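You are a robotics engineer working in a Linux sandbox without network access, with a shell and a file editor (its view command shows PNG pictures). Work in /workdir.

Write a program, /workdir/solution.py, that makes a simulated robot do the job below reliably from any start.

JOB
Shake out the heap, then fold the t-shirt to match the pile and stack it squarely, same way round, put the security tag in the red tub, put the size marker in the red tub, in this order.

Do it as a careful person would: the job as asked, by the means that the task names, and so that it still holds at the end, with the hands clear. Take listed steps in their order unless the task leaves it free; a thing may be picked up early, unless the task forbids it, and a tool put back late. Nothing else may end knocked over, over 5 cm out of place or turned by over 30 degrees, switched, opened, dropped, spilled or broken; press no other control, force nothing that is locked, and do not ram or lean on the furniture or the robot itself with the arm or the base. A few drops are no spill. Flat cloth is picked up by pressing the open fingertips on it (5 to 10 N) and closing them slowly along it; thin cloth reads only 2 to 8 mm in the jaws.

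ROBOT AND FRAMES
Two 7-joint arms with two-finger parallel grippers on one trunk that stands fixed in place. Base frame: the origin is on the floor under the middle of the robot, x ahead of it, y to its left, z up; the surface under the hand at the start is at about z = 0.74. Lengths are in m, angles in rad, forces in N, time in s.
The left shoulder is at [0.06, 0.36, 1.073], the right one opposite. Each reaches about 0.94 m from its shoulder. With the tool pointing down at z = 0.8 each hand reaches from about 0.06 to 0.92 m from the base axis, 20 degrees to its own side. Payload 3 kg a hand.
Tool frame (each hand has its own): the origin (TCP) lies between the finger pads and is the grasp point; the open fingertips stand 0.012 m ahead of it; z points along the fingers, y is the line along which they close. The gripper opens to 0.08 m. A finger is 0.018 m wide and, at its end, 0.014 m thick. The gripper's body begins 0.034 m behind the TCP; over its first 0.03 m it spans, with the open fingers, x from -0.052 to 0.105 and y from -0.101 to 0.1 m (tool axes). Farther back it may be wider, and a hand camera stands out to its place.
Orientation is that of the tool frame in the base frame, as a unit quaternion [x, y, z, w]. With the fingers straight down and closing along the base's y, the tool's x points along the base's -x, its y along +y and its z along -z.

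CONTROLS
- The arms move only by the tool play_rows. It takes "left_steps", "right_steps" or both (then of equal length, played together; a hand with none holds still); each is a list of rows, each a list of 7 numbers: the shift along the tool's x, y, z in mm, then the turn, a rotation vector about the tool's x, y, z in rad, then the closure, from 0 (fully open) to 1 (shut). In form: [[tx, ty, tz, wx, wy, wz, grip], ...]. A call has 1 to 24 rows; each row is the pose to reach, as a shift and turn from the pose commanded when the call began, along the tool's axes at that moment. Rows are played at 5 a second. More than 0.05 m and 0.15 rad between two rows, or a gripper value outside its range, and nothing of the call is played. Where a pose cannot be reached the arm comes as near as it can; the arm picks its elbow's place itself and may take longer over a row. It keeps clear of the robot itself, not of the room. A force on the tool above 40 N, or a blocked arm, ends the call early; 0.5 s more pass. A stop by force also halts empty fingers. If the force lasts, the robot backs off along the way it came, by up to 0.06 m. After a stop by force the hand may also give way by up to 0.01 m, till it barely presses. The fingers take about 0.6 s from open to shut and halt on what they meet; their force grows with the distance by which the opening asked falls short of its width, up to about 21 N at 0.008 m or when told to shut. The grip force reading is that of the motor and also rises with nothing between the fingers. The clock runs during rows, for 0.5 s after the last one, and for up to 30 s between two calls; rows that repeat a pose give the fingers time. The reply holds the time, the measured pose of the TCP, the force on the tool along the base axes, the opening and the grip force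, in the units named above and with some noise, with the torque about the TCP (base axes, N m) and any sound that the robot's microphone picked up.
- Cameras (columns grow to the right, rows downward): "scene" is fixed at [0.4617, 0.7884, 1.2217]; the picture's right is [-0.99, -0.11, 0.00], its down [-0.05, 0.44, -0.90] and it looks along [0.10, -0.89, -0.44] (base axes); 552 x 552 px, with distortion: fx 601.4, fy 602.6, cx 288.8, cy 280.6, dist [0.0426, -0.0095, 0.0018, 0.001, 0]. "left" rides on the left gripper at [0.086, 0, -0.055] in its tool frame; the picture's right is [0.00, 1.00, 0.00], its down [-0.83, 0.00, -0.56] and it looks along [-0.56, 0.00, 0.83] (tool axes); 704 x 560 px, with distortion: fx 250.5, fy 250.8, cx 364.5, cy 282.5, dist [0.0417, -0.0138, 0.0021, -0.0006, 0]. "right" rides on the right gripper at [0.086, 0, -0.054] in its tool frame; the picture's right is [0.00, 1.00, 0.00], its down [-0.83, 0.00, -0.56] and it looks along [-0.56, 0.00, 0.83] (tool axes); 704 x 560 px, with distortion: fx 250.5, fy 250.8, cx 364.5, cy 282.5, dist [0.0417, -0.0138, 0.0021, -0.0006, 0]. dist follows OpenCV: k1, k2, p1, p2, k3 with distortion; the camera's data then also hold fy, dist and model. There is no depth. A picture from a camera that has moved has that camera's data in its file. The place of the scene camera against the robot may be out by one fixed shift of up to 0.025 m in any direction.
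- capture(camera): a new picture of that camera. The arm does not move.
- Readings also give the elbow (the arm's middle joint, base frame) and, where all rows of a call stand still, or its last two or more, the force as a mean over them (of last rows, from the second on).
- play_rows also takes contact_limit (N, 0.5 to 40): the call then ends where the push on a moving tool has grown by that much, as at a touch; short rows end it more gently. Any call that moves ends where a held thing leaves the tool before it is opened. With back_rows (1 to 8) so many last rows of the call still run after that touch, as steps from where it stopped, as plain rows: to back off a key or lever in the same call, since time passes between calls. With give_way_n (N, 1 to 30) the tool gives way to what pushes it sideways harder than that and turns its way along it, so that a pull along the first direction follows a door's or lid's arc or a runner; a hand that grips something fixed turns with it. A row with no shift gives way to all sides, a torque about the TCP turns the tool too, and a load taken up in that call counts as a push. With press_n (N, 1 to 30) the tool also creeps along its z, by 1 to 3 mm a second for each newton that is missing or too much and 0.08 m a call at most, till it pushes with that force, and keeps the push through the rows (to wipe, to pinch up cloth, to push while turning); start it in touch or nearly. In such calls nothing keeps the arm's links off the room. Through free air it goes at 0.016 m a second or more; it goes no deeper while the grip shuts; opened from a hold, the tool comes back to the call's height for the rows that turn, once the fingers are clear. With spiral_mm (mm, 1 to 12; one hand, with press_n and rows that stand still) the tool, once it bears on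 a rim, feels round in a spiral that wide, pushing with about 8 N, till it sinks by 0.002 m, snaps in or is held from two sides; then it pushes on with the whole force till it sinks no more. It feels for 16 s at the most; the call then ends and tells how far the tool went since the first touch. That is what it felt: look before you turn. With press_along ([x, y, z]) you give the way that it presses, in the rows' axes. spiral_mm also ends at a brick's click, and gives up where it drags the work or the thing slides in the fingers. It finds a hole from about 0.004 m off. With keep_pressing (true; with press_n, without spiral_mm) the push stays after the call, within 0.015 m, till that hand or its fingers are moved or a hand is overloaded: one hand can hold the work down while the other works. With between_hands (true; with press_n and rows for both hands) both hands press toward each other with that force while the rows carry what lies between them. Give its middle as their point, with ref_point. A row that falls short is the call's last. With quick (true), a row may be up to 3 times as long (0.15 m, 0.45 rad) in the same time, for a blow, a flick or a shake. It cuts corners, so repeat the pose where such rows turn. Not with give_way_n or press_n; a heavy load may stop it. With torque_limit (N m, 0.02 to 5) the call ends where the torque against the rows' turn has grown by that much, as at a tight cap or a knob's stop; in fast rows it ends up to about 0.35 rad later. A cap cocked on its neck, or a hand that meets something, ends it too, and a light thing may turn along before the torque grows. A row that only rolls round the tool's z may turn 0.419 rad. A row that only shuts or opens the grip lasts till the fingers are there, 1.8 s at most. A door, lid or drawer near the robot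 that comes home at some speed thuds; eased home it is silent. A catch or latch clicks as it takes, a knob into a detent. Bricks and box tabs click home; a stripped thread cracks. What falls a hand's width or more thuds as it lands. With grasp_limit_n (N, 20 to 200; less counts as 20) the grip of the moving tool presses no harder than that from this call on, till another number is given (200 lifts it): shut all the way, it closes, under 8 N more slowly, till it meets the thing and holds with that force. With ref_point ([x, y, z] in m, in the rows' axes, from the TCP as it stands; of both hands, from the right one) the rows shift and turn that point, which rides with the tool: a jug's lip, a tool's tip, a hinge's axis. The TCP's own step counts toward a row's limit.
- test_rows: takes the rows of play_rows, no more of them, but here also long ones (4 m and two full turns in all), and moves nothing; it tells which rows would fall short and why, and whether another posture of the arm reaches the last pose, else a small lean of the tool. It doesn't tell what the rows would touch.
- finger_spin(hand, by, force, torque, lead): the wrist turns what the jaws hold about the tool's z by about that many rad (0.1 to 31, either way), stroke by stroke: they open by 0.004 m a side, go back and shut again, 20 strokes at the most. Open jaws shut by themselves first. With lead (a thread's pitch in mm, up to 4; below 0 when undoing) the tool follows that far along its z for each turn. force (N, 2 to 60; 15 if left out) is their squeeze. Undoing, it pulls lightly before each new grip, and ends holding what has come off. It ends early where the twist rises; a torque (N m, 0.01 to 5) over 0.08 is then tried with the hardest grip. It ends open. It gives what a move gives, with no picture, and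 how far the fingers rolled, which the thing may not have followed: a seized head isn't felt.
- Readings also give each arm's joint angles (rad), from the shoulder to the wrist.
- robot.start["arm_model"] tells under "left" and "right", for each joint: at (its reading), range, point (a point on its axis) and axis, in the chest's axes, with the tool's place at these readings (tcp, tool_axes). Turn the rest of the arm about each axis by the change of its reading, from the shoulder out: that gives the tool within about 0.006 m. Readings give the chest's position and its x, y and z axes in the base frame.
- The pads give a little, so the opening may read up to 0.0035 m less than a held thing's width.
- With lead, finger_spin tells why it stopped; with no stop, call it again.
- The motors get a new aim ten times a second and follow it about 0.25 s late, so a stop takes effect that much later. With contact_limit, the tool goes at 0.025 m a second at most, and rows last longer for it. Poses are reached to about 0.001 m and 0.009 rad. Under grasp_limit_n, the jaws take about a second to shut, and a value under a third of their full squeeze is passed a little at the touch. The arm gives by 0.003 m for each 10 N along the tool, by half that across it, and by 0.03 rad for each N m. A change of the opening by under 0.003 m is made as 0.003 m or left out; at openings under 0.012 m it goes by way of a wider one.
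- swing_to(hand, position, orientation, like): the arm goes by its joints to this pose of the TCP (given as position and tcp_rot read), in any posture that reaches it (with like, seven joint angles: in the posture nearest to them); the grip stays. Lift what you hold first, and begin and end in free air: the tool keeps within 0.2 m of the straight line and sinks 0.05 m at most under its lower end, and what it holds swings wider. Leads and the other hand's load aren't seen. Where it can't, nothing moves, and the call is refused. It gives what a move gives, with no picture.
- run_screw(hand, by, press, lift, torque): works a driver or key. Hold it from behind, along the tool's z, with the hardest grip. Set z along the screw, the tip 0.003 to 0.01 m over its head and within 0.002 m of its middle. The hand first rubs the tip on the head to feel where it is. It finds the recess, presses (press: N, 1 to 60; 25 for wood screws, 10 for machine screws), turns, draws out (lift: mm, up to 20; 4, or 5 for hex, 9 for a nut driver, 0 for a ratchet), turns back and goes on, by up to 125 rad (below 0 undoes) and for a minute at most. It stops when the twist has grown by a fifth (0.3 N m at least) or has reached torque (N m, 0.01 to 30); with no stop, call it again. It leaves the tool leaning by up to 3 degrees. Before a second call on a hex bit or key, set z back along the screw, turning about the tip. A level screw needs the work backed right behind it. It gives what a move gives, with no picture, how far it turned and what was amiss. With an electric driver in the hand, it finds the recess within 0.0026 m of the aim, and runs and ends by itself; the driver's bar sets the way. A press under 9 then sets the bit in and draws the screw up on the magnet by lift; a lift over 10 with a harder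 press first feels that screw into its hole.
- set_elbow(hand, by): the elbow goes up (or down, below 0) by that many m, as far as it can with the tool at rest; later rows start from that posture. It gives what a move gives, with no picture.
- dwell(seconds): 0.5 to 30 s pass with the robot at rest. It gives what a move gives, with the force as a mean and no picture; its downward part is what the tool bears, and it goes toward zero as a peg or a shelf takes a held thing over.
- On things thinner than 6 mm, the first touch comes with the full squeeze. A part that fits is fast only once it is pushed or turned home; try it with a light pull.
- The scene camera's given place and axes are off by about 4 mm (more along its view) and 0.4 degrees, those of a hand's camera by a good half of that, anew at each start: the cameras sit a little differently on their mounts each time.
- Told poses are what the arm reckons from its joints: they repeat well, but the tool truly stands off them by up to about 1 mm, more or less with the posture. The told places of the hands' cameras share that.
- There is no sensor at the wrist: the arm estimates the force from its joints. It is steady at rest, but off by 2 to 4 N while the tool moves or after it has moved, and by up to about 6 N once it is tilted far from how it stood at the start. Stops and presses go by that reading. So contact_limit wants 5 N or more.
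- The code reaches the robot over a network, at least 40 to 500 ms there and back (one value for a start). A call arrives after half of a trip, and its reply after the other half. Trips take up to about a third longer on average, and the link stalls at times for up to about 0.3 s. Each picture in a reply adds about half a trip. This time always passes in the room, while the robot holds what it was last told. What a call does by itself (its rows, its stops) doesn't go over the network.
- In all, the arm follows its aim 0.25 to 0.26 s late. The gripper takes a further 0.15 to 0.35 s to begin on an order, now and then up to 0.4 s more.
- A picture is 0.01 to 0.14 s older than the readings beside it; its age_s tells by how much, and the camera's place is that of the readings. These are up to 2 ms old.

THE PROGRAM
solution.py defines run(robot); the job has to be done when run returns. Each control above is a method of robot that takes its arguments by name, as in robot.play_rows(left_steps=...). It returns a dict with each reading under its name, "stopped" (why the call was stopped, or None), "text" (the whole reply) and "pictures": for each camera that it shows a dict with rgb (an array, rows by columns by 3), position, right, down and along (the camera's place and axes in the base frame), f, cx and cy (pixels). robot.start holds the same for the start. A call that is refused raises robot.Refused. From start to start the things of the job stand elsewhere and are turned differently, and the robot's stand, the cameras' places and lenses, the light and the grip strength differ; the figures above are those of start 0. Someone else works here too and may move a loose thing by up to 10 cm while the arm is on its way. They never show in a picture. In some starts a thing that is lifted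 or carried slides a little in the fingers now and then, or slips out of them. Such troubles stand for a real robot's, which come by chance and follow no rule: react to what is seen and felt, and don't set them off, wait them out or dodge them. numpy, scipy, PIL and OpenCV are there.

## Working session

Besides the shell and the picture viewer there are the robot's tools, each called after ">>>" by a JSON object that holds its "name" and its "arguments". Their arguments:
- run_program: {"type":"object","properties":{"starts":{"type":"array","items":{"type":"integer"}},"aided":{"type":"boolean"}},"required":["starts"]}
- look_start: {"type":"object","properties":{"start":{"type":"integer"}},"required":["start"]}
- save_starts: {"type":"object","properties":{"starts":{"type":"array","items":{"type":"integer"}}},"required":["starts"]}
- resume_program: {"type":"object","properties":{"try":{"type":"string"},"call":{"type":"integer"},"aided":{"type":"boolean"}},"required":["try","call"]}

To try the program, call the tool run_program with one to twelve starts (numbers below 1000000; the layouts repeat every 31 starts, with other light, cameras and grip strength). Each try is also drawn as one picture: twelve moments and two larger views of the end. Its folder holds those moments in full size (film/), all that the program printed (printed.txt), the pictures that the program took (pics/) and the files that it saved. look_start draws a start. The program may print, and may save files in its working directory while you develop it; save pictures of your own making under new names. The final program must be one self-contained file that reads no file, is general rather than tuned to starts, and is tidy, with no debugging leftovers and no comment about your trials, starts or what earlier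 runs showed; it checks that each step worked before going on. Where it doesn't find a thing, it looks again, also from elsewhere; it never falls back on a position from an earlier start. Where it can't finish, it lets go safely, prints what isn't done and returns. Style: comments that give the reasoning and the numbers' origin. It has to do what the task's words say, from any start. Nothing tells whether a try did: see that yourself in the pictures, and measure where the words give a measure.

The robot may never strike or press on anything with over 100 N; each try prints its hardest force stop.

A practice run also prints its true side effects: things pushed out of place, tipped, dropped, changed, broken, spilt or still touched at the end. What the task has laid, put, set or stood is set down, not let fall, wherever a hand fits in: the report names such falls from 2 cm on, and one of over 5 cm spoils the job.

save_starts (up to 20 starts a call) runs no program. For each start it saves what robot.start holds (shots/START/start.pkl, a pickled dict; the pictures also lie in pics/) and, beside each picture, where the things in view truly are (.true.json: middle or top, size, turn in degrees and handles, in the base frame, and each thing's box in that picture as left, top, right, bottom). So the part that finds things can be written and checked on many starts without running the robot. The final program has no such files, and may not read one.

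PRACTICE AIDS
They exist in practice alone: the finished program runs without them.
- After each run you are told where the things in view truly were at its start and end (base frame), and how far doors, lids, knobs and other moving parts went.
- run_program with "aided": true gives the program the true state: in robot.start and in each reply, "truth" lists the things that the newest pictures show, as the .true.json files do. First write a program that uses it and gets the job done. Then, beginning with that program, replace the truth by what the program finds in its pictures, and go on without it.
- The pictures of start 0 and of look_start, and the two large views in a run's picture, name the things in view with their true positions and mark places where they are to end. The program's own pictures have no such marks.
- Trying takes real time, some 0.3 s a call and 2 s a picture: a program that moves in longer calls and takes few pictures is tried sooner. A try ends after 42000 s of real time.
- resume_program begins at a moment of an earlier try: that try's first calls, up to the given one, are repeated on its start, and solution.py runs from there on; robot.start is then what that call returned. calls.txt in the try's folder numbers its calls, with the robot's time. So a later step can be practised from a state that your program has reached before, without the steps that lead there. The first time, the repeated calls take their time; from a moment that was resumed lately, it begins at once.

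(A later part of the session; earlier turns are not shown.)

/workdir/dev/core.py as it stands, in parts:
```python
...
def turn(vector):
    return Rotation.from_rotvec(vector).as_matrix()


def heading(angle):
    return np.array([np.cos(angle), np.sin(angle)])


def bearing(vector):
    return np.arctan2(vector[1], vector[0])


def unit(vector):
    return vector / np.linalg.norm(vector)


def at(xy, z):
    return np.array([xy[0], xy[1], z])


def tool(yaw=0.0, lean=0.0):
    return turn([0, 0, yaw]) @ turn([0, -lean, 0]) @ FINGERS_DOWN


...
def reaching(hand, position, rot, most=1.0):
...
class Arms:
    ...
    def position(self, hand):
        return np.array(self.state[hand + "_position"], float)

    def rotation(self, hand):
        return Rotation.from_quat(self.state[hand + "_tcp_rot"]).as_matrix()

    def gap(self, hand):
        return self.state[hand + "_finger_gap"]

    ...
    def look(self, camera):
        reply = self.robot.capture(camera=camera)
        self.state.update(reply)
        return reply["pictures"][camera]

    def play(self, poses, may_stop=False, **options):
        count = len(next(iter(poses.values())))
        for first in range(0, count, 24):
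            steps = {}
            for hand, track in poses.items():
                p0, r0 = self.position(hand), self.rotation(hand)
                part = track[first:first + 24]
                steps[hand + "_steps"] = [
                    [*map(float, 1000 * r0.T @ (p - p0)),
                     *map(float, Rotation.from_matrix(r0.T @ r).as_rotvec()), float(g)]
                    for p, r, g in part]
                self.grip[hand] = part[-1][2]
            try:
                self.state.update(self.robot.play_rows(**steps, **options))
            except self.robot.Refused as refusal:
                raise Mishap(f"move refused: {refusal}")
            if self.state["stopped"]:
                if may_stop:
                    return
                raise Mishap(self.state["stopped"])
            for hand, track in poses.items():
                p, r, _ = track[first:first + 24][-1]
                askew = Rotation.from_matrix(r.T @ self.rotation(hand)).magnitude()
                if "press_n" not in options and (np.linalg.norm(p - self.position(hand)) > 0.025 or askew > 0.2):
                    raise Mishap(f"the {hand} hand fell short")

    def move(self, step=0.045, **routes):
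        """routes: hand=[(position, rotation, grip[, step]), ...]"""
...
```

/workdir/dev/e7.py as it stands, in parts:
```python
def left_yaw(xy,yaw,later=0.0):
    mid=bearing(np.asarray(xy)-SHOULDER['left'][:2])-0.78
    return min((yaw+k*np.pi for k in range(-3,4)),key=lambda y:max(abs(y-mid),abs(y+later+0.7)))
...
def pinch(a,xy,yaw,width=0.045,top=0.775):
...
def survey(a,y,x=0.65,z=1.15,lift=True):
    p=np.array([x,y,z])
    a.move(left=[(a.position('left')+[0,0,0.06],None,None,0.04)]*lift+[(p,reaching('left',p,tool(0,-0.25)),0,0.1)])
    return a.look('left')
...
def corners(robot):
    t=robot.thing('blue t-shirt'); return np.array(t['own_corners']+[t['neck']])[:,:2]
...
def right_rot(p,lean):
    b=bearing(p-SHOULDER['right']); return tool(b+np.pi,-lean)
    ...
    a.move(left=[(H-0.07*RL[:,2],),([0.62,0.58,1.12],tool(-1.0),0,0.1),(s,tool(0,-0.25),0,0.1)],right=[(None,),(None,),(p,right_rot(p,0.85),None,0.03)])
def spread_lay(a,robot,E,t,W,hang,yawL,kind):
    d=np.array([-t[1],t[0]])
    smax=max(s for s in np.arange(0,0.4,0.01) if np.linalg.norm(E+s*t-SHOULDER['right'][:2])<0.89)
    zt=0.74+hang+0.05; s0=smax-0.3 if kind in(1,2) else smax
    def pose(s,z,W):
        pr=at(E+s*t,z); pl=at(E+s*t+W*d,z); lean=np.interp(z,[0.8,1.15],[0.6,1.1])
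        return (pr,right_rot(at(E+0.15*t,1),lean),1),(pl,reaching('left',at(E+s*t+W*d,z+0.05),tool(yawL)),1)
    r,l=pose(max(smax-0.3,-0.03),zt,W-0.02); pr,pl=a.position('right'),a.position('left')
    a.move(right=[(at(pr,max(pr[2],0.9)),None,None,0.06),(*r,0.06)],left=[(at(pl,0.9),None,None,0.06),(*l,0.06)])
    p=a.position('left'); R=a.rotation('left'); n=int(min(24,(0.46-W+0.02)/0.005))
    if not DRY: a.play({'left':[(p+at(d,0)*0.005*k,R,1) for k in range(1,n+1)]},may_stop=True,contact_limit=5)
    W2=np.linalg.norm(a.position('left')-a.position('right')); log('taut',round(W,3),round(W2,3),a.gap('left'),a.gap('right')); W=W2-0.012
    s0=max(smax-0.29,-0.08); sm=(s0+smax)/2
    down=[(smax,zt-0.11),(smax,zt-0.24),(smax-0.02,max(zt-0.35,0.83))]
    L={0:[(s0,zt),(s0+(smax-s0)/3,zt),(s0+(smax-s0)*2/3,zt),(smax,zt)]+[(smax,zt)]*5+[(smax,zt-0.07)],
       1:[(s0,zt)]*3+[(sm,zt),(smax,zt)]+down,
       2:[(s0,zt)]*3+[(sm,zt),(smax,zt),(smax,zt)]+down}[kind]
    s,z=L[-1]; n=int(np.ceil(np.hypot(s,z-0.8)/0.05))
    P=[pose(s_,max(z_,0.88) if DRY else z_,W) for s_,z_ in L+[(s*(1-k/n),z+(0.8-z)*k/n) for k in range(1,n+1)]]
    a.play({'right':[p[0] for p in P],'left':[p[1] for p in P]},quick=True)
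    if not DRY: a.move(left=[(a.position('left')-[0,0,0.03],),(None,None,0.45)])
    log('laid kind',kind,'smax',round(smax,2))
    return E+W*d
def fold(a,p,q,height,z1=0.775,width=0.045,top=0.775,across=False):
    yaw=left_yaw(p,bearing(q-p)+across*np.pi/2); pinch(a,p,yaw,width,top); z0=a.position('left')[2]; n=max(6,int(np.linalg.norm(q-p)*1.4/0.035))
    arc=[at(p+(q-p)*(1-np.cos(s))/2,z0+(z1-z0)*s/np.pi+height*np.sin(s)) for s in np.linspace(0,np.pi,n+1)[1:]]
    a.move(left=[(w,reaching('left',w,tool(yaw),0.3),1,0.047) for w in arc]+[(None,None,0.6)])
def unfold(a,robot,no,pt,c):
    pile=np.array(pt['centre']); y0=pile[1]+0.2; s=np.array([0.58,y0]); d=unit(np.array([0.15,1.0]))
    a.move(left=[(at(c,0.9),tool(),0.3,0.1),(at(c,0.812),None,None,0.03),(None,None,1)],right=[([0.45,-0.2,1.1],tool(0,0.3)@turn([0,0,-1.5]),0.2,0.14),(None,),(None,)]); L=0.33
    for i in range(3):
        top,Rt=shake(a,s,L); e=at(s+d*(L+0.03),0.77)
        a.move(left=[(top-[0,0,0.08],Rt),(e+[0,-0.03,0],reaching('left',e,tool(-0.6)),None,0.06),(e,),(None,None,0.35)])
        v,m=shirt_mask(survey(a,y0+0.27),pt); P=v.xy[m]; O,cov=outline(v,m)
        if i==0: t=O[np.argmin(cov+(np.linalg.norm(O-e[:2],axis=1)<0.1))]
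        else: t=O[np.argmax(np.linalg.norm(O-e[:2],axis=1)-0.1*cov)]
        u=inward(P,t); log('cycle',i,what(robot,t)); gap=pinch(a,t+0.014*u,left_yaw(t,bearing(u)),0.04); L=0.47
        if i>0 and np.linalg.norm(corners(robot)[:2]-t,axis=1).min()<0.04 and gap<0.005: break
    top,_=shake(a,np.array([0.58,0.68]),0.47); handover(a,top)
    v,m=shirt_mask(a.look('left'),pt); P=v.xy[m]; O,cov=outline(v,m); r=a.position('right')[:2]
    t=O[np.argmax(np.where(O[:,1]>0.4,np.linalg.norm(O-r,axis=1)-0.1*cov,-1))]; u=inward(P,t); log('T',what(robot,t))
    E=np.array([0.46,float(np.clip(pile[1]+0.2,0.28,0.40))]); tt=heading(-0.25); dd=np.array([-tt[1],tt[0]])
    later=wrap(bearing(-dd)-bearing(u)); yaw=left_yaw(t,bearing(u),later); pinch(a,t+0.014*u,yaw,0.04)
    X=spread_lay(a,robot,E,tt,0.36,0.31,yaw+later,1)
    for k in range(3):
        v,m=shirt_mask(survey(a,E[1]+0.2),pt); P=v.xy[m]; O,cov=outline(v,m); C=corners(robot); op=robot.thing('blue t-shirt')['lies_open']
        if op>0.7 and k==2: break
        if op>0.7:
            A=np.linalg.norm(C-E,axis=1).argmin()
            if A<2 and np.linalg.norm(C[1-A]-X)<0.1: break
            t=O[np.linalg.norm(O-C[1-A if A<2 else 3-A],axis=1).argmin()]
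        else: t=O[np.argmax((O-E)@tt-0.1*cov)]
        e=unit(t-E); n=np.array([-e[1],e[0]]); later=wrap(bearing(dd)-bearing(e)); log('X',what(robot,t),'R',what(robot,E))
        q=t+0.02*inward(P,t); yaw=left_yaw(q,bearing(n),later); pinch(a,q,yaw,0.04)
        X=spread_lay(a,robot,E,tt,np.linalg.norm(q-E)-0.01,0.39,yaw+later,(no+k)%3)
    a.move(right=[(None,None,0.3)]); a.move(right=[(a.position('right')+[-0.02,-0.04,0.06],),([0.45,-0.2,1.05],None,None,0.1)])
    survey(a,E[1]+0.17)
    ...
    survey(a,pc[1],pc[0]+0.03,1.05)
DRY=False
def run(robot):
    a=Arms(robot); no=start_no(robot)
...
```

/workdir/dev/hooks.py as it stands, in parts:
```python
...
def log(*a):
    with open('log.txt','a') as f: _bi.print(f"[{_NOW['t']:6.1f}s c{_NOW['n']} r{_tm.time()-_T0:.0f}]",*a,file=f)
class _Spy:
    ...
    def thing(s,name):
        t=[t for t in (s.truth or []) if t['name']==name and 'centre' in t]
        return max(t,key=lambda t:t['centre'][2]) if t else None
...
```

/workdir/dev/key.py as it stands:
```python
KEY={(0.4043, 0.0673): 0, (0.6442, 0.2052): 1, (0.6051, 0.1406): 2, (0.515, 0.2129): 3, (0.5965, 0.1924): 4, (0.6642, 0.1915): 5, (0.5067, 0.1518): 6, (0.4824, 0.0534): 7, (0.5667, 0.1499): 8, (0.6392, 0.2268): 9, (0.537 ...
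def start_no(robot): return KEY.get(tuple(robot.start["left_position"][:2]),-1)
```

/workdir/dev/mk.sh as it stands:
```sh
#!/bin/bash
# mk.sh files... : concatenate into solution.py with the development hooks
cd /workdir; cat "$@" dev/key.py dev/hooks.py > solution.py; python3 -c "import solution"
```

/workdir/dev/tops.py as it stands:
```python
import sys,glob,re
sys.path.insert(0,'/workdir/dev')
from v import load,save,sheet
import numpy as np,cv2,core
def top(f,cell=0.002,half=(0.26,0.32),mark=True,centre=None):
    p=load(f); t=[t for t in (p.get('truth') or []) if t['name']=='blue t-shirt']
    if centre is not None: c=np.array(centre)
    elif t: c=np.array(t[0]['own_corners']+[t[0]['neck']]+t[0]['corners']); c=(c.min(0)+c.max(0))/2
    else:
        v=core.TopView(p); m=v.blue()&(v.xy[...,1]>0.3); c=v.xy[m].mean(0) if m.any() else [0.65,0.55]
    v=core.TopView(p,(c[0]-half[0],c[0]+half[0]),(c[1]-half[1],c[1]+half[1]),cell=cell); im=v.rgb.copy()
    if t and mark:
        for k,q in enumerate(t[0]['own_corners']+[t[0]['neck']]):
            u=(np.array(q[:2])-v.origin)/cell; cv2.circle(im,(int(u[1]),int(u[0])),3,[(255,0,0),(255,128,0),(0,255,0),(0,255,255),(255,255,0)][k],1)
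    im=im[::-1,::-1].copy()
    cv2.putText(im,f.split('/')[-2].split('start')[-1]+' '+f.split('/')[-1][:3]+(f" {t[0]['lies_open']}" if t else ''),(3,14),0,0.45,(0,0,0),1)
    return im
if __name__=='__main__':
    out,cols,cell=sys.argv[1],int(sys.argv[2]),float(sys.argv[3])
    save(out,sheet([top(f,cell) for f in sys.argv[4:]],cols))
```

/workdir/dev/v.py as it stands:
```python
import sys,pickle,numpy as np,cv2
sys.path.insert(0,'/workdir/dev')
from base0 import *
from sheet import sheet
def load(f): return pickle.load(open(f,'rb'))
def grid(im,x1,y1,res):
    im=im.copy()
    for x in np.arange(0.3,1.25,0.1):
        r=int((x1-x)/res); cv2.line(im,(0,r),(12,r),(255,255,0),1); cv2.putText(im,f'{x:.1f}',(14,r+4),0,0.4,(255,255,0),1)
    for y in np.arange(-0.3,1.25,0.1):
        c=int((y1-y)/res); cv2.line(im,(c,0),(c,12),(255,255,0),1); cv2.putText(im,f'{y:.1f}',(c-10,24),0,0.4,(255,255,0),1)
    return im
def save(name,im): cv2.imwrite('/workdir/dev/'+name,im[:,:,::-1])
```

>>> {"name": "run_program", "arguments": {"starts": [0,1,2,3,4,5,7,14,15,27], "aided": true}}

```text
start 0: the program ran to its end; ended at 80 s after 27 calls; force stops 0; side effects: tee is still touched; picture: runs/012_start0/film.png
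truly, at the start (base frame, m): blue t-shirt middle [0.651, 0.368, 0.77], its own corners (two of the hem, then the upper outer ends) [[0.722, 0.376, 0.742], [0.666, 0.369, 0.741], [0.615, 0.469, 0.741], [0.711, 0.292, 0.741]], the middle of its top edge [0.564, 0.394, 0.744], 20% lying open; security tag middle [0.487, -0.124, 0.749], turned 162.0 degrees; red tub top [0.598, -0.119, 0.743], turned -91.0 degrees; size marker middle [0.468, -0.172, 0.75], turned -82.0 degrees; lint sheet pack middle [0.615, -0.499, 0.807], turned -86.0 degrees; rim block pack middle [0.545, -0.499, 0.802], turned -85.0 degrees; display hook middle [0.735, -0.44, 0.807], turned -90.0 degrees; lint sheet pack middle [0.545, -0.582, 0.807], turned -85.0 degrees; display hook middle [0.735, -0.5, 0.807], turned -90.0 degrees; rim block pack middle [0.615, -0.582, 0.802], turned -94.0 degrees; display hook middle [0.735, -0.56, 0.807], turned -90.0 degrees; red tub middle [0.598, -0.119, 0.762], turned -91.0 degrees; folded blue t-shirt middle [0.577, 0.088, 0.771], turned -82.0 degrees; folded blue t-shirt middle [0.589, 0.098, 0.75], turned -84.0 degrees
truly, at the end (base frame, m): blue t-shirt middle [0.497, 0.543, 1.036], its own corners (two of the hem, then the upper outer ends) [[0.436, 0.3, 1.123], [0.485, 0.455, 0.895], [0.542, 0.724, 1.04], [0.469, 0.502, 0.873]], the middle of its top edge [0.516, 0.705, 1.027], 19% lying open; folded blue t-shirt middle [0.577, 0.088, 0.771], turned -82.0 degrees; folded blue t-shirt middle [0.589, 0.098, 0.75], turned -84.0 degrees
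EXC =True)
    ~~~~~~^^^^^^^^^^^^^^^^^^^^^^^^^^^^^^^^^^^^^^^^^^^^^^^^^^^^^^^^^^^^^^^^^
  File "solution.py", line 92, in play
    raise Mishap(f"move refused: {refusal}")
<run_path>.Mishap: move refused: row 5 steps farther than a row can; nothing moved

start 1: the program ran to its end; ended at 96 s after 34 calls; force stops 0; side effects: tee is still touched; picture: runs/012_start1/film.png
truly, at the start (base frame, m): blue t-shirt middle [0.668, 0.393, 0.77], its own corners (two of the hem, then the upper outer ends) [[0.598, 0.385, 0.742], [0.653, 0.391, 0.741], [0.705, 0.291, 0.741], [0.609, 0.468, 0.741]], the middle of its top edge [0.755, 0.366, 0.744], 20% lying open; security tag middle [0.482, -0.1, 0.749], turned -159.0 degrees; red tub top [0.653, -0.163, 0.743], turned -90.0 degrees; size marker middle [0.545, -0.14, 0.75], turned 71.0 degrees; folded blue t-shirt middle [0.571, 0.076, 0.771], turned -96.0 degrees; folded blue t-shirt middle [0.581, 0.074, 0.75], turned -98.0 degrees; rim block pack middle [0.545, -0.499, 0.802], turned -85.0 degrees; lint sheet pack middle [0.615, -0.499, 0.807], turned -86.0 degrees; red tub middle [0.653, -0.163, 0.762], turned -90.0 degrees; lint sheet pack middle [0.545, -0.582, 0.807], turned -85.0 degrees; display hook middle [0.735, -0.44, 0.807], turned -90.0 degrees; rim block pack middle [0.615, -0.582, 0.802], turned -94.0 degrees; display hook middle [0.735, -0.5, 0.807], turned -90.0 degrees
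truly, at the end (base frame, m): blue t-shirt middle [0.509, 0.508, 1.0], its own corners (two of the hem, then the upper outer ends) [[0.443, 0.275, 1.117], [0.532, 0.446, 0.909], [0.569, 0.743, 1.103], [0.49, 0.416, 0.811]], the middle of its top edge [0.547, 0.639, 0.911], 17% lying open; security tag middle [0.482, -0.1, 0.749], turned -159.0 degrees; folded blue t-shirt middle [0.571, 0.076, 0.771], turned -96.0 degrees; folded blue t-shirt middle [0.581, 0.074, 0.75], turned -98.0 degrees
EXC =True)
    ~~~~~~^^^^^^^^^^^^^^^^^^^^^^^^^^^^^^^^^^^^^^^^^^^^^^^^^^^^^^^^^^^^^^^^^
  File "solution.py", line 92, in play
    raise Mishap(f"move refused: {refusal}")
<run_path>.Mishap: move refused: row 5 steps farther than a row can; nothing moved

start 2: the program ran to its end; ended at 68 s after 27 calls; force stops 0; side effects: tee is still touched; picture: runs/012_start2/film.png
truly, at the start (base frame, m): blue t-shirt middle [0.651, 0.317, 0.77], its own corners (two of the hem, then the upper outer ends) [[0.722, 0.325, 0.742], [0.667, 0.319, 0.741], [0.615, 0.419, 0.741], [0.711, 0.242, 0.741]], the middle of its top edge [0.564, 0.344, 0.744], 20% lying open; security tag middle [0.466, -0.219, 0.751], turned -52.0 degrees; red tub top [0.627, -0.203, 0.743], turned -103.0 degrees; size marker middle [0.475, -0.136, 0.75], turned -128.0 degrees; folded blue t-shirt middle [0.576, 0.022, 0.771], turned -88.0 degrees; folded blue t-shirt middle [0.586, 0.027, 0.75], turned -90.0 degrees; rim block pack middle [0.545, -0.549, 0.802], turned -85.0 degrees; lint sheet pack middle [0.615, -0.549, 0.807], turned -86.0 degrees; red tub middle [0.627, -0.203, 0.762], turned -103.0 degrees; lint sheet pack middle [0.545, -0.632, 0.807], turned -86.0 degrees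; display hook middle [0.735, -0.49, 0.807], turned -90.0 degrees; rim block pack middle [0.615, -0.632, 0.802], turned -94.0 degrees; display hook middle [0.735, -0.55, 0.807], turned -90.0 degrees; clothes basket middle [0.87, -0.071, 0.765], turned -86.0 degrees
truly, at the end (base frame, m): blue t-shirt middle [0.513, 0.519, 1.02], its own corners (two of the hem, then the upper outer ends) [[0.453, 0.294, 1.136], [0.502, 0.444, 0.896], [0.558, 0.712, 1.025], [0.475, 0.454, 0.847]], the middle of its top edge [0.551, 0.663, 0.961], 16% lying open; security tag middle [0.466, -0.219, 0.751], turned -52.0 degrees; red tub top [0.627, -0.203, 0.743], turned -103.0 degrees; size marker middle [0.475, -0.136, 0.75], turned -128.0 degrees; folded blue t-shirt middle [0.576, 0.022, 0.771], turned -88.0 degrees
EXC =True)
    ~~~~~~^^^^^^^^^^^^^^^^^^^^^^^^^^^^^^^^^^^^^^^^^^^^^^^^^^^^^^^^^^^^^^^^^
  File "solution.py", line 92, in play
    raise Mishap(f"move refused: {refusal}")
<run_path>.Mishap: move refused: row 5 steps farther than a row can; nothing moved

start 3: the program ran to its end; ended at 138 s after 56 calls; force stops 0; side effects: none; picture: runs/012_start3/film.png
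truly, at the start (base frame, m): blue t-shirt middle [0.669, 0.493, 0.77], its own corners (two of the hem, then the upper outer ends) [[0.598, 0.485, 0.742], [0.653, 0.491, 0.741], [0.705, 0.391, 0.741], [0.609, 0.568, 0.741]], the middle of its top edge [0.756, 0.466, 0.744], 20% lying open; security tag middle [0.533, -0.047, 0.749], turned 75.0 degrees; red tub top [0.65, -0.057, 0.743], turned -85.0 degrees; size marker middle [0.549, -0.12, 0.75], turned -116.0 degrees; folded blue t-shirt middle [0.576, 0.174, 0.771], turned -79.0 degrees; folded blue t-shirt middle [0.587, 0.186, 0.75], turned -82.0 degrees; rim block pack middle [0.545, -0.399, 0.802], turned -85.0 degrees; lint sheet pack middle [0.615, -0.399, 0.807], turned -86.0 degrees; lint sheet pack middle [0.545, -0.482, 0.807], turned -86.0 degrees; red tub middle [0.65, -0.057, 0.762], turned -85.0 degrees; rim block pack middle [0.615, -0.482, 0.802], turned -94.0 degrees; display hook middle [0.735, -0.34, 0.807], turned -90.0 degrees; display hook middle [0.735, -0.4, 0.807], turned -90.0 degrees
truly, at the end (base frame, m): blue t-shirt middle [0.574, 0.477, 0.752], its own corners (two of the hem, then the upper outer ends) [[0.535, 0.388, 0.742], [0.432, 0.338, 0.763], [0.539, 0.665, 0.751], [0.761, 0.391, 0.741]], the middle of its top edge [0.684, 0.617, 0.744], 57% lying open; security tag middle [0.533, -0.047, 0.749], turned 75.0 degrees; red tub top [0.65, -0.057, 0.743], turned -85.0 degrees; size marker middle [0.549, -0.12, 0.75], turned -116.0 degrees; rim block pack middle [0.545, -0.399, 0.802], turned -85.0 degrees; lint sheet pack middle [0.615, -0.399, 0.807], turned -86.0 degrees; red tub middle [0.65, -0.057, 0.762], turned -85.0 degrees; lint sheet pack middle [0.545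, -0.482, 0.807], turned -86.0 degrees; rim block pack middle [0.615, -0.482, 0.802], turned -94.0 degrees; display hook middle [0.735, -0.34, 0.807], turned -90.0 degrees; display hook middle [0.735, -0.4, 0.807], turned -90.0 degrees

start 4: the program ran to its end; ended at 207 s after 63 calls; force stops 0; side effects: none; picture: runs/012_start4/film.png
truly, at the start (base frame, m): blue t-shirt middle [0.668, 0.493, 0.77], its own corners (two of the hem, then the upper outer ends) [[0.598, 0.485, 0.742], [0.653, 0.491, 0.741], [0.705, 0.391, 0.741], [0.609, 0.568, 0.741]], the middle of its top edge [0.755, 0.466, 0.744], 20% lying open; security tag middle [0.517, -0.007, 0.751], turned -64.0 degrees; red tub top [0.577, -0.137, 0.743], turned -158.0 degrees; size marker middle [0.467, 0.004, 0.75], turned -133.0 degrees; folded blue t-shirt middle [0.567, 0.143, 0.771], turned -88.0 degrees; folded blue t-shirt middle [0.577, 0.148, 0.75], turned -90.0 degrees; red tub middle [0.577, -0.137, 0.762], turned -158.0 degrees; rim block pack middle [0.545, -0.399, 0.802], turned -85.0 degrees; lint sheet pack middle [0.615, -0.399, 0.807], turned -86.0 degrees; lint sheet pack middle [0.545, -0.482, 0.807], turned -85.0 degrees; display hook middle [0.735, -0.34, 0.807], turned -90.0 degrees; rim block pack middle [0.615, -0.482, 0.802], turned -94.0 degrees; clothes basket middle [0.865, 0.026, 0.765], turned -90.0 degrees; display hook middle [0.735, -0.4, 0.807], turned -90.0 degrees
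truly, at the end (base frame, m): blue t-shirt middle [0.53, 0.53, 0.754], its own corners (two of the hem, then the upper outer ends) [[0.592, 0.455, 0.75], [0.488, 0.313, 0.746], [0.558, 0.394, 0.741], [0.566, 0.769, 0.744]], the middle of its top edge [0.582, 0.626, 0.742], 35% lying open; security tag middle [0.517, -0.007, 0.751], turned -64.0 degrees; red tub top [0.577, -0.137, 0.743], turned -158.0 degrees; size marker middle [0.467, 0.004, 0.75], turned -133.0 degrees; red tub middle [0.577, -0.137, 0.762], turned -158.0 degrees; rim block pack middle [0.545, -0.399, 0.802], turned -85.0 degrees; lint sheet pack middle [0.615, -0.399, 0.807], turned -86.0 degrees; lint sheet pack middle [0.545, -0.482, 0.807], turned -85.0 degrees; rim block pack middle [0.615, -0.482, 0.802], turned -94.0 degrees; display hook middle [0.735, -0.34, 0.807], turned -90.0 degrees

start 5: the program ran to its end; ended at 86 s after 34 calls; force stops 0; side effects: tee is still touched; picture: runs/012_start5/film.png
truly, at the start (base frame, m): blue t-shirt middle [0.669, 0.393, 0.77], its own corners (two of the hem, then the upper outer ends) [[0.598, 0.385, 0.742], [0.653, 0.391, 0.741], [0.705, 0.291, 0.741], [0.609, 0.468, 0.741]], the middle of its top edge [0.756, 0.366, 0.744], 20% lying open; security tag middle [0.492, -0.201, 0.749], turned 15.0 degrees; red tub top [0.634, -0.145, 0.743], turned -100.0 degrees; size marker middle [0.466, -0.094, 0.75], turned 159.0 degrees; folded blue t-shirt middle [0.583, 0.071, 0.771], turned -95.0 degrees; folded blue t-shirt middle [0.593, 0.069, 0.75], turned -97.0 degrees; rim block pack middle [0.545, -0.499, 0.802], turned -85.0 degrees; red tub middle [0.634, -0.145, 0.762], turned -100.0 degrees; lint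 sheet pack middle [0.615, -0.499, 0.807], turned -86.0 degrees; display hook middle [0.735, -0.44, 0.807], turned -90.0 degrees; lint sheet pack middle [0.545, -0.582, 0.807], turned -86.0 degrees; rim block pack middle [0.615, -0.582, 0.802], turned -94.0 degrees; display hook middle [0.735, -0.5, 0.807], turned -90.0 degrees; clothes basket middle [0.877, -0.038, 0.765], turned -86.0 degrees; display hook middle [0.735, -0.56, 0.807], turned -90.0 degrees
truly, at the end (base frame, m): blue t-shirt middle [0.5, 0.485, 0.982], its own corners (two of the hem, then the upper outer ends) [[0.437, 0.437, 0.904], [0.45, 0.281, 1.114], [0.472, 0.37, 0.793], [0.566, 0.735, 1.091]], the middle of its top edge [0.542, 0.598, 0.873], 20% lying open; security tag middle [0.492, -0.201, 0.749], turned 15.0 degrees; red tub top [0.634, -0.145, 0.743], turned -100.0 degrees; size marker middle [0.466, -0.094, 0.75], turned 159.0 degrees; folded blue t-shirt middle [0.583, 0.071, 0.771], turned -95.0 degrees; folded blue t-shirt middle [0.593, 0.069, 0.75], turned -97.0 degrees
EXC =True)
    ~~~~~~^^^^^^^^^^^^^^^^^^^^^^^^^^^^^^^^^^^^^^^^^^^^^^^^^^^^^^^^^^^^^^^^^
  File "solution.py", line 92, in play
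    raise Mishap(f"move refused: {refusal}")
<run_path>.Mishap: move refused: row 5 steps farther than a row can; nothing moved

start 7: the program ran to its end; ended at 105 s after 34 calls; force stops 0; side effects: tee is still touched; picture: runs/012_start7/film.png
truly, at the start (base frame, m): blue t-shirt middle [0.651, 0.318, 0.77], its own corners (two of the hem, then the upper outer ends) [[0.722, 0.326, 0.742], [0.666, 0.319, 0.741], [0.615, 0.419, 0.741], [0.711, 0.242, 0.741]], the middle of its top edge [0.564, 0.344, 0.744], 20% lying open; security tag middle [0.465, -0.202, 0.749], turned -98.0 degrees; red tub top [0.581, -0.146, 0.743], turned -92.0 degrees; size marker middle [0.5, -0.256, 0.75], turned -177.0 degrees; folded blue t-shirt middle [0.571, 0.037, 0.771], turned -82.0 degrees; folded blue t-shirt middle [0.583, 0.047, 0.75], turned -85.0 degrees; red tub middle [0.581, -0.146, 0.762], turned -92.0 degrees; rim block pack middle [0.545, -0.549, 0.802], turned -85.0 degrees; lint sheet pack middle [0.615, -0.549, 0.807], turned -86.0 degrees; display hook middle [0.735, -0.49, 0.807], turned -90.0 degrees; lint sheet pack middle [0.545, -0.632, 0.807], turned -85.0 degrees; display hook middle [0.735, -0.55, 0.807], turned -90.0 degrees; rim block pack middle [0.615, -0.632, 0.802], turned -94.0 degrees; display hook middle [0.735, -0.61, 0.807], turned -90.0 degrees
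truly, at the end (base frame, m): blue t-shirt middle [0.504, 0.503, 0.982], its own corners (two of the hem, then the upper outer ends) [[0.443, 0.275, 1.103], [0.534, 0.442, 0.905], [0.566, 0.734, 1.089], [0.47, 0.394, 0.792]], the middle of its top edge [0.527, 0.627, 0.876], 17% lying open; security tag middle [0.465, -0.202, 0.749], turned -98.0 degrees; red tub top [0.581, -0.146, 0.743], turned -92.0 degrees; size marker middle [0.5, -0.256, 0.75], turned -177.0 degrees; folded blue t-shirt middle [0.571, 0.037, 0.771], turned -82.0 degrees; folded blue t-shirt middle [0.583, 0.047, 0.75], turned -85.0 degrees
EXC =True)
    ~~~~~~^^^^^^^^^^^^^^^^^^^^^^^^^^^^^^^^^^^^^^^^^^^^^^^^^^^^^^^^^^^^^^^^^
  File "solution.py", line 92, in play
    raise Mishap(f"move refused: {refusal}")
<run_path>.Mishap: move refused: row 5 steps farther than a row can; nothing moved

start 14: the program ran to its end; ended at 102 s after 34 calls; force stops 0; side effects: tee is still touched; picture: runs/012_start14/film.png
truly, at the start (base frame, m): blue t-shirt middle [0.669, 0.293, 0.77], its own corners (two of the hem, then the upper outer ends) [[0.598, 0.285, 0.742], [0.653, 0.291, 0.741], [0.705, 0.191, 0.741], [0.609, 0.368, 0.741]], the middle of its top edge [0.755, 0.266, 0.744], 20% lying open; security tag middle [0.482, -0.199, 0.749], turned 93.0 degrees; red tub top [0.655, -0.247, 0.743], turned -81.0 degrees; size marker middle [0.552, -0.274, 0.75], turned 7.0 degrees; rim block pack middle [0.545, -0.599, 0.802], turned -85.0 degrees; lint sheet pack middle [0.615, -0.599, 0.807], turned -86.0 degrees; folded blue t-shirt middle [0.582, -0.05, 0.771], turned -85.0 degrees; folded blue t-shirt middle [0.594, -0.042, 0.75], turned -87.0 degrees;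 red tub middle [0.655, -0.247, 0.762], turned -81.0 degrees; display hook middle [0.735, -0.54, 0.807], turned -90.0 degrees; lint sheet pack middle [0.545, -0.682, 0.807], turned -85.0 degrees; rim block pack middle [0.615, -0.682, 0.802], turned -94.0 degrees; display hook middle [0.735, -0.6, 0.807], turned -90.0 degrees; display hook middle [0.735, -0.66, 0.807], turned -90.0 degrees; clothes basket middle [0.885, -0.124, 0.765], turned -83.0 degrees
truly, at the end (base frame, m): blue t-shirt middle [0.504, 0.486, 0.976], its own corners (two of the hem, then the upper outer ends) [[0.437, 0.435, 0.918], [0.455, 0.275, 1.112], [0.474, 0.368, 0.784], [0.57, 0.737, 1.077]], the middle of its top edge [0.549, 0.599, 0.856], 21% lying open; security tag middle [0.482, -0.199, 0.749], turned 93.0 degrees; red tub top [0.655, -0.247, 0.743], turned -81.0 degrees; size marker middle [0.552, -0.274, 0.75], turned 7.0 degrees
EXC =True)
    ~~~~~~^^^^^^^^^^^^^^^^^^^^^^^^^^^^^^^^^^^^^^^^^^^^^^^^^^^^^^^^^^^^^^^^^
  File "solution.py", line 92, in play
    raise Mishap(f"move refused: {refusal}")
<run_path>.Mishap: move refused: row 5 steps farther than a row can; nothing moved

start 15: the program ran to its end; ended at 22 s after 8 calls; force stops 0; side effects: tee is still touched; picture: runs/012_start15/film.png
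truly, at the start (base frame, m): blue t-shirt middle [0.651, 0.468, 0.77], its own corners (two of the hem, then the upper outer ends) [[0.722, 0.476, 0.742], [0.666, 0.469, 0.741], [0.615, 0.569, 0.741], [0.711, 0.392, 0.741]], the middle of its top edge [0.564, 0.494, 0.744], 20% lying open; security tag middle [0.467, -0.043, 0.749], turned -159.0 degrees; red tub top [0.595, -0.041, 0.743], turned -89.0 degrees; size marker middle [0.456, -0.1, 0.75], turned -1.0 degrees; lint sheet pack middle [0.615, -0.399, 0.807], turned -86.0 degrees; display hook middle [0.735, -0.34, 0.807], turned -90.0 degrees; rim block pack middle [0.545, -0.399, 0.802], turned -85.0 degrees; folded blue t-shirt middle [0.57, 0.149, 0.771], turned -85.0 degrees; display hook middle [0.735, -0.4, 0.807], turned -90.0 degrees; folded blue t-shirt middle [0.582, 0.157, 0.75], turned -87.0 degrees; red tub middle [0.595, -0.041, 0.762], turned -89.0 degrees; rim block pack middle [0.615, -0.482, 0.802], turned -94.0 degrees; lint sheet pack middle [0.545, -0.482, 0.807], turned -85.0 degrees; display hook middle [0.735, -0.46, 0.807], turned -90.0 degrees
truly, at the end (base frame, m): blue t-shirt middle [0.6, 0.593, 0.757], its own corners (two of the hem, then the upper outer ends) [[0.643, 0.56, 0.742], [0.606, 0.605, 0.756], [0.553, 0.524, 0.741], [0.688, 0.434, 0.741]], the middle of its top edge [0.576, 0.499, 0.745], 31% lying open; security tag middle [0.467, -0.043, 0.749], turned -159.0 degrees; red tub top [0.595, -0.041, 0.743], turned -89.0 degrees; size marker middle [0.456, -0.1, 0.75], turned -1.0 degrees; folded blue t-shirt middle [0.582, 0.157, 0.75], turned -87.0 degrees; folded blue t-shirt middle [0.57, 0.149, 0.771], turned -85.0 degrees; rim block pack middle [0.545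, -0.399, 0.802], turned -85.0 degrees; lint sheet pack middle [0.615, -0.399, 0.807], turned -86.0 degrees; red tub middle [0.595, -0.041, 0.762], turned -89.0 degrees; clothes basket middle [0.873, 0.069, 0.765], turned -87.0 degrees
EXC                                      ~~~~~^^^^^^^^^^^^^^^^^^^^^^^^^^^^^^^^^^^^^^^^^
  File "solution.py", line 166, in pinch
    if a.gap('left')<0.001: raise Mishap('empty')
                            ^^^^^^^^^^^^^^^^^^^^^
<run_path>.Mishap: empty

start 27: the program ran to its end; ended at 156 s after 56 calls; force stops 0; side effects: none; picture: runs/012_start27/film.png
truly, at the start (base frame, m): blue t-shirt middle [0.651, 0.468, 0.77], its own corners (two of the hem, then the upper outer ends) [[0.722, 0.476, 0.742], [0.666, 0.469, 0.741], [0.615, 0.569, 0.741], [0.711, 0.392, 0.741]], the middle of its top edge [0.564, 0.494, 0.744], 20% lying open; security tag middle [0.518, -0.095, 0.749], turned -92.0 degrees; red tub top [0.647, 0.01, 0.743], turned -88.0 degrees; size marker middle [0.548, -0.036, 0.75], turned -142.0 degrees; lint sheet pack middle [0.615, -0.399, 0.807], turned -86.0 degrees; rim block pack middle [0.545, -0.399, 0.802], turned -85.0 degrees; display hook middle [0.735, -0.34, 0.807], turned -90.0 degrees; folded blue t-shirt middle [0.575, 0.213, 0.771], turned -82.0 degrees; folded blue t-shirt middle [0.586, 0.224, 0.75], turned -84.0 degrees; display hook middle [0.735, -0.4, 0.807], turned -90.0 degrees; lint sheet pack middle [0.545, -0.482, 0.807], turned -85.0 degrees; rim block pack middle [0.615, -0.482, 0.802], turned -94.0 degrees; display hook middle [0.735, -0.46, 0.807], turned -90.0 degrees; red tub middle [0.647, 0.01, 0.762], turned -88.0 degrees
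truly, at the end (base frame, m): blue t-shirt middle [0.538, 0.518, 0.759], its own corners (two of the hem, then the upper outer ends) [[0.406, 0.399, 0.745], [0.577, 0.51, 0.756], [0.53, 0.662, 0.749], [0.526, 0.429, 0.741]], the middle of its top edge [0.577, 0.628, 0.742], 24% lying open; security tag middle [0.518, -0.095, 0.749], turned -92.0 degrees; red tub top [0.647, 0.01, 0.743], turned -88.0 degrees; size marker middle [0.548, -0.036, 0.75], turned -142.0 degrees; rim block pack middle [0.545, -0.399, 0.802], turned -85.0 degrees; lint sheet pack middle [0.615, -0.399, 0.807], turned -86.0 degrees; lint sheet pack middle [0.545, -0.482, 0.807], turned -85.0 degrees; red tub middle [0.647, 0.01, 0.762], turned -88.0 degrees; rim block pack middle [0.615, -0.482, 0.802], turned -94.0 degrees; display hook middle [0.735, -0.34, 0.807], turned -90.0 degrees; display hook middle [0.735, -0.4, 0.807], turned -90.0 degrees
```

```bash
cd /workdir; cat > dev/brief.py <<'E'
import sys,glob,re
for d in sorted(glob.glob(f'/workdir/runs/{sys.argv[1]}_start*'),key=lambda d:int(d.split('start')[1])):
    out=[]
    for l in open(d+'/log.txt'):
        m=re.match(r'\[\s*([\d.]+)s c(\d+) r\d+\] (.*)',l)
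        if not m:
            if 'Error' in l or 'Mishap:' in l: out.append(l.strip()[-70:])
            continue
        t,c,x=m.groups(); w=x.split()
        if w[0]=='picture': out.append(f"[p{w[1]} c{c} {w[4] if len(w)>4 else ''}]")
        elif w[0]=='pinched': out.append(f"g{float(w[-1])*1000:.1f}")
        elif w[0] in('STOP','Traceback'):
            if 'as much as was asked' not in x and w[0]=='STOP': out.append(x[:90])
        else: out.append(x)
    print(d.split('/')[-1],t+'s:',' '.join(out))
E
python3 dev/brief.py 012; grep -h "out of reach" runs/012*/moves.txt | cut -c1-200
```

```text
012_start0 79.6s: [p1 c6 0.32] cycle 0 n:5/s2:7 g3.1 [p2 c13 0.42] cycle 1 h0:0 g3.7 handover 0.0031 [p3 c22 0.31] T s2:8 g7.1 taut 0.36 0.457 0.0068 0.0031 ishap: move refused: row 5 steps farther than a row can; nothing moved
012_start1 95.8s: [p1 c6 0.33] cycle 0 s3:2/h0:7 g5.0 [p2 c13 0.36] cycle 1 s2:1 g4.2 [p3 c20 0.33] cycle 2 h0:0/s3:8 g3.1 handover 0.0039 [p4 c29 0.29] T s2:1/n:9 g4.5 taut 0.36 0.458 0.0045 0.0039 ishap: move refused: row 5 steps farther than a row can; nothing moved
012_start2 67.9s: [p1 c6 0.32] cycle 0 s2:5/n:6 g3.5 [p2 c13 0.37] cycle 1 h0:0/h1:9 g3.7 handover 0.0042 [p3 c22 0.31] T n:6/s2:8 g4.8 taut 0.36 0.459 0.0048 0.004 ishap: move refused: row 5 steps farther than a row can; nothing moved
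012_start3 137.6s: [p1 c6 0.3] cycle 0 s3:1/h0:7 g3.0 [p2 c13 0.38] cycle 1 h1:1 g2.2 handover 0.0033 [p3 c22 0.35] T n:6 g3.7 taut 0.36 0.458 0.0037 0.0033 laid kind 1 smax 0.16 [p4 c30 0.53] X h0:3/s2:8 R h1:1 g3.3 taut 0.187 0.253 0.003 0.0033 laid kind 0 smax 0.16 [p5 c38 0.37] X s3:1 R h1:1 g4.4 taut 0.304 0.405 0.0041 0.0033 laid kind 1 smax 0.16 [p6 c46 0.55] X s2:0 R h1:1 g2.2 taut 0.22 0.319 0.0022 0.0033 laid kind 2 smax 0.16 [p7 c56 0.57] not flat
012_start4 206.2s: [p1 c6 0.33] cycle 0 s2:2/n:7 g3.7 [p2 c13 0.38] cycle 1 s3:0 g2.7 [p3 c20 0.47] cycle 2 h1:0 g2.4 handover 0.0037 [p4 c29 0.36] T n:3 g3.7 taut 0.36 0.458 0.0037 0.0037 laid kind 1 smax 0.21 [p5 c37 0.6] X h0:0 R h1:0 g2.4 taut 0.21 0.28 0.0024 0.0037 laid kind 1 smax 0.21 [p6 c45 0.59] X s2:4 R h1:0 g2.0 taut 0.277 0.357 0.002 0.0037 laid kind 2 smax 0.21 [p7 c53 0.62] X s3:1 R h1:0/h0:8 g4.4 taut 0.351 0.45 0.0044 0.0037 laid kind 0 smax 0.21 [p8 c63 0.35] not flat
012_start5 85.7s: [p1 c6 0.35] cycle 0 s2:2/n:7 g4.6 [p2 c13 0.33] cycle 1 s3:2/h0:8 g4.0 [p3 c20 0.4] cycle 2 h1:0 g2.2 handover 0.0037 [p4 c29 0.35] T s3:0 g3.6 taut 0.36 0.459 0.0036 0.0037 ishap: move refused: row 5 steps farther than a row can; nothing moved
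012_start7 104.3s: [p1 c6 0.32] cycle 0 s3:0 g3.6 [p2 c13 0.44] cycle 1 s2:1 g4.0 [p3 c20 0.35] cycle 2 h0:1 g2.0 handover 0.0033 [p4 c29 0.29] T s2:0 g4.0 taut 0.36 0.461 0.004 0.0033 ishap: move refused: row 5 steps farther than a row can; nothing moved
012_start14 101.3s: [p1 c6 0.37] cycle 0 s2:1/n:7 g3.8 [p2 c13 0.32] cycle 1 s3:1 g3.5 [p3 c20 0.38] cycle 2 h1:0 g2.1 handover 0.0032 [p4 c29 0.4] T s3:1 g2.1 taut 0.36 0.459 0.0021 0.0032 ishap: move refused: row 5 steps farther than a row can; nothing moved
012_start15 22.0s: [p1 c6 0.31] cycle 0 s3:0 g0.0 <run_path>.Mishap: empty
012_start27 155.6s: [p1 c6 0.32] cycle 0 n:6/s2:7 g3.5 [p2 c13 0.39] cycle 1 h0:0 g4.2 handover 0.0042 [p3 c22 0.33] T s2:1 g4.6 taut 0.36 0.459 0.0045 0.0042 laid kind 1 smax 0.1 [p4 c30 0.42] X h1:0 R h0:0 g3.4 taut 0.197 0.259 0.0034 0.0043 laid kind 0 smax 0.1 [p5 c38 0.39] X s3:0 R h0:0 g6.2 taut 0.117 0.217 0.0051 0.0042 laid kind 1 smax 0.1 [p6 c46 0.21] X s2:3/h1:8 R h0:0 g3.5 taut 0.181 0.28 0.0035 0.0042 laid kind 2 smax 0.1 [p7 c56 0.24] not flat
```

```bash
cd /workdir; python3 dev/tops.py out.png 4 0.0023 runs/012_start3/p0[4-7]_left.pkl runs/012_start4/p0[5-8]_left.pkl runs/012_start27/p0[4-7]_left.pkl runs/012_start15/p01_left.pkl runs/012_start0/p03_left.pkl runs/012_start14/p04_left.pkl runs/012_start3/p03_left.pkl; tail -3 runs/012_start15/moves.txt | cut -c1-200
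```

```text
5 15.7 {'quick': True} | l n6 [0.6494, 0.6177, 1.1489] gap 0.0797 F [-2.0, 0.5, 0.2] q [-0.195, 0.471, -0.262, 1.196, 0.009, 1.712, -0.442]
7 18.6 {'quick': True} | l n8 [0.684, 0.4488, 0.7636] gap 0.0398 F [-0.8, 0.9, 1.5] q [-0.12, 0.724, -0.021, 1.866, 0.024, 0.555, -1.138]
8 22.0 {'press_n': 7} | l n3 [0.6852, 0.4494, 0.7541] gap 0.0 F [-2.6, 0.6, 7.9] q [-0.133, 0.749, -0.01, 1.855, 0.033, 0.532, -1.148]
```

View /workdir/dev/out.png

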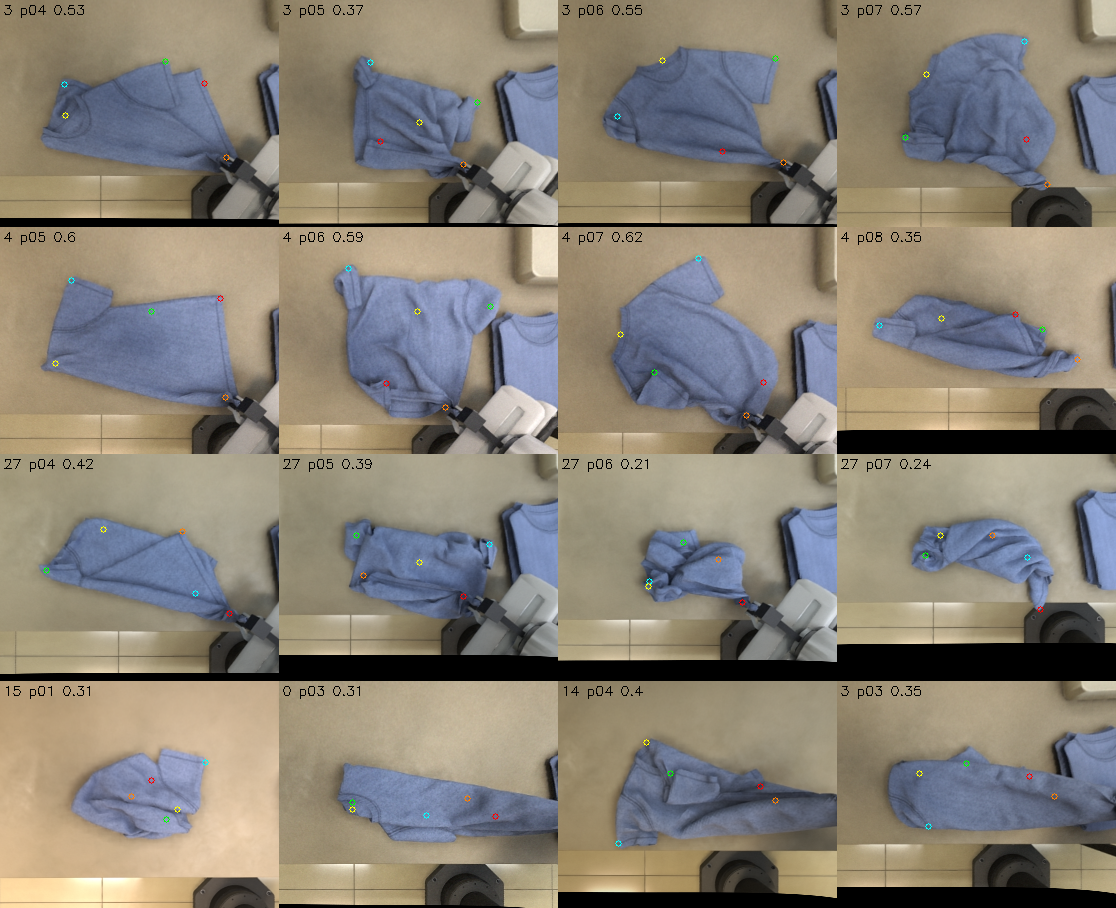

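```bash
cd /workdir
python3 - <<'E'
s=open('dev/core.py').read()
s=s.replace('''        count = len(next(iter(poses.values())))
''','''        poses = self.subdivided(poses, 3 if options.get("quick") else 1)
        count = len(next(iter(poses.values())))
''')
s=s.replace('''    def play(self, poses''','''    def subdivided(self, poses, scale):
        """The same tracks with rows put in wherever a step is longer than a row may be."""
        last = {h: (self.position(h), self.rotation(h)) for h in poses}
        tracks = {h: [] for h in poses}
        for row in zip(*poses.values()):
            spins = {h: Rotation.from_matrix(last[h][1].T @ r).as_rotvec() for h, (_, r, _) in zip(poses, row)}
            parts = max(int(np.ceil(max(np.linalg.norm(p - last[h][0]) / 0.0495, np.linalg.norm(spins[h]) / 0.145,
                                        1e-6) / scale)) for h, (p, _, _) in zip(poses, row))
            for hand, (p, r, g) in zip(poses, row):
                p0, r0 = last[hand]
                tracks[hand] += [(p0 + (p - p0) * k / parts, r0 @ turn(spins[hand] * k / parts), g)
                                 for k in range(1, parts + 1)]
                last[hand] = (p, r)
        return tracks

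    def play(self, poses''')
open('dev/core.py','w').write(s)
s=open('dev/e7.py').read()
open('dev/lib7.py','w').write(s[:s.index('def spread_lay')]+s[s.index('def fold('):s.index('def unfold')]+"DRY=False\n")
E
cat > dev/lay.py <<'E'
S0=np.array([0.70,0.29]); TT=heading(-0.35); DD=np.array([-TT[1],TT[0]])
def hold_pose(s,z,W,yawL):
    pr=at(S0-s*TT,z); pl=at(S0-s*TT+W*DD,z); lean=np.interp(z,[0.8,1.15],[0.7,1.15])
    return (pr,right_rot(pr,lean),1),(pl,reaching('left',pl,tool(yawL)),1)
def both(a,L,W,yawL):
    P=[hold_pose(s,max(z,0.88) if DRY else z,W,yawL) for s,z in L]; a.play({'right':[p[0] for p in P],'left':[p[1] for p in P]})
def lift_to(a,s,z,W,yawL):
    r,l=hold_pose(s,z,W,yawL); pr,pl=a.position('right'),a.position('left')
    a.move(right=[(at(pr,max(pr[2],0.9)),None,None,0.06),(*r,0.06)],left=[(at(pl,max(pl[2],0.9)),None,None,0.06),(*l,0.06)])
def tauten(a,W):
    p=a.position('left'); R=a.rotation('left'); n=int(min(24,(0.46-W)/0.005))
    if not DRY: a.play({'left':[(p+at(DD,0)*0.005*k,R,1) for k in range(1,n+1)]},may_stop=True,contact_limit=5)
    W2=np.linalg.norm(a.position('left')-a.position('right')); log('taut',round(W,3),round(W2,3),a.gap('left'),a.gap('right')); return W2-0.012
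def path(s0,s1,z0,z1,n=14,k0=1,k1=None):
    return [(s0+(s1-s0)*k/n,z0+(z1-z0)*(k/n)**1.25) for k in range(k0,(k1 or n)+1)]
def report(robot,txt):
    C=corners(robot); log(txt,'s',((S0-C)@TT).round(2).tolist(),'d',((C-S0)@DD).round(2).tolist())
E
cat > dev/r1.py <<'E'
def run(robot):
    a=Arms(robot); a.grip={'left':1,'right':1}
    W=np.linalg.norm(a.position('left')-a.position('right'))-0.012; RL=a.rotation('left'); yawL=bearing(-RL[:,0]); log('W',W,'yaw',yawL)
    lift_to(a,0.0,1.17,W,yawL); both(a,[(0,1.16)]*4,W,yawL); a.look('right'); log(robot.thing('blue t-shirt')['neck'],robot.thing('blue t-shirt')['own_corners'])
    both(a,path(0,0.38,1.15,0.80,k1=10),W,yawL); a.look('right'); report(robot,'mid')
    lift_to(a,0.40,1.1,W,yawL); both(a,[(0.40,1.05)]*2+path(0.40,0.02,1.05,0.81),W,yawL); a.look('right'); report(robot,'back')
    lift_to(a,0.0,1.17,W,yawL); both(a,[(0,1.16)]*4+path(0,0.38,1.15,0.80),W,yawL); a.look('right'); report(robot,'fwd')
    a.move(left=[(a.position('left')-[0,0,0.03],),(None,None,0.45)],right=[(a.position('right')-[0,0,0.02],),(None,None,0.3)])
    a.move(right=[(a.position('right')+[-0.02,-0.04,0.08],),([0.45,-0.2,1.05],None,None,0.1)])
    survey(a,0.5,0.6); C=corners(robot); v=unit(C[4]-C[:2].mean(0)); q=C[4]-0.01*v
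    pinch(a,q,left_yaw(q,bearing(v)),0.04); g=np.array([0.83,0.53,0.767])
    a.move(left=[(at(q,0.767),),(g,reaching('left',g,a.rotation('left'),0.3),None,0.025),(None,None,0.5)])
    survey(a,0.53,0.66,1.1)
E
dev/mk.sh dev/core.py dev/lib7.py dev/lay.py dev/r1.py; sed -n '40,43p' runs/012_start4/calls.txt | cut -c1-150
```

```text
40 130.5 s play_rows
41 135.6 s play_rows
42 139.3 s play_rows
43 141.9 s play_rows
```

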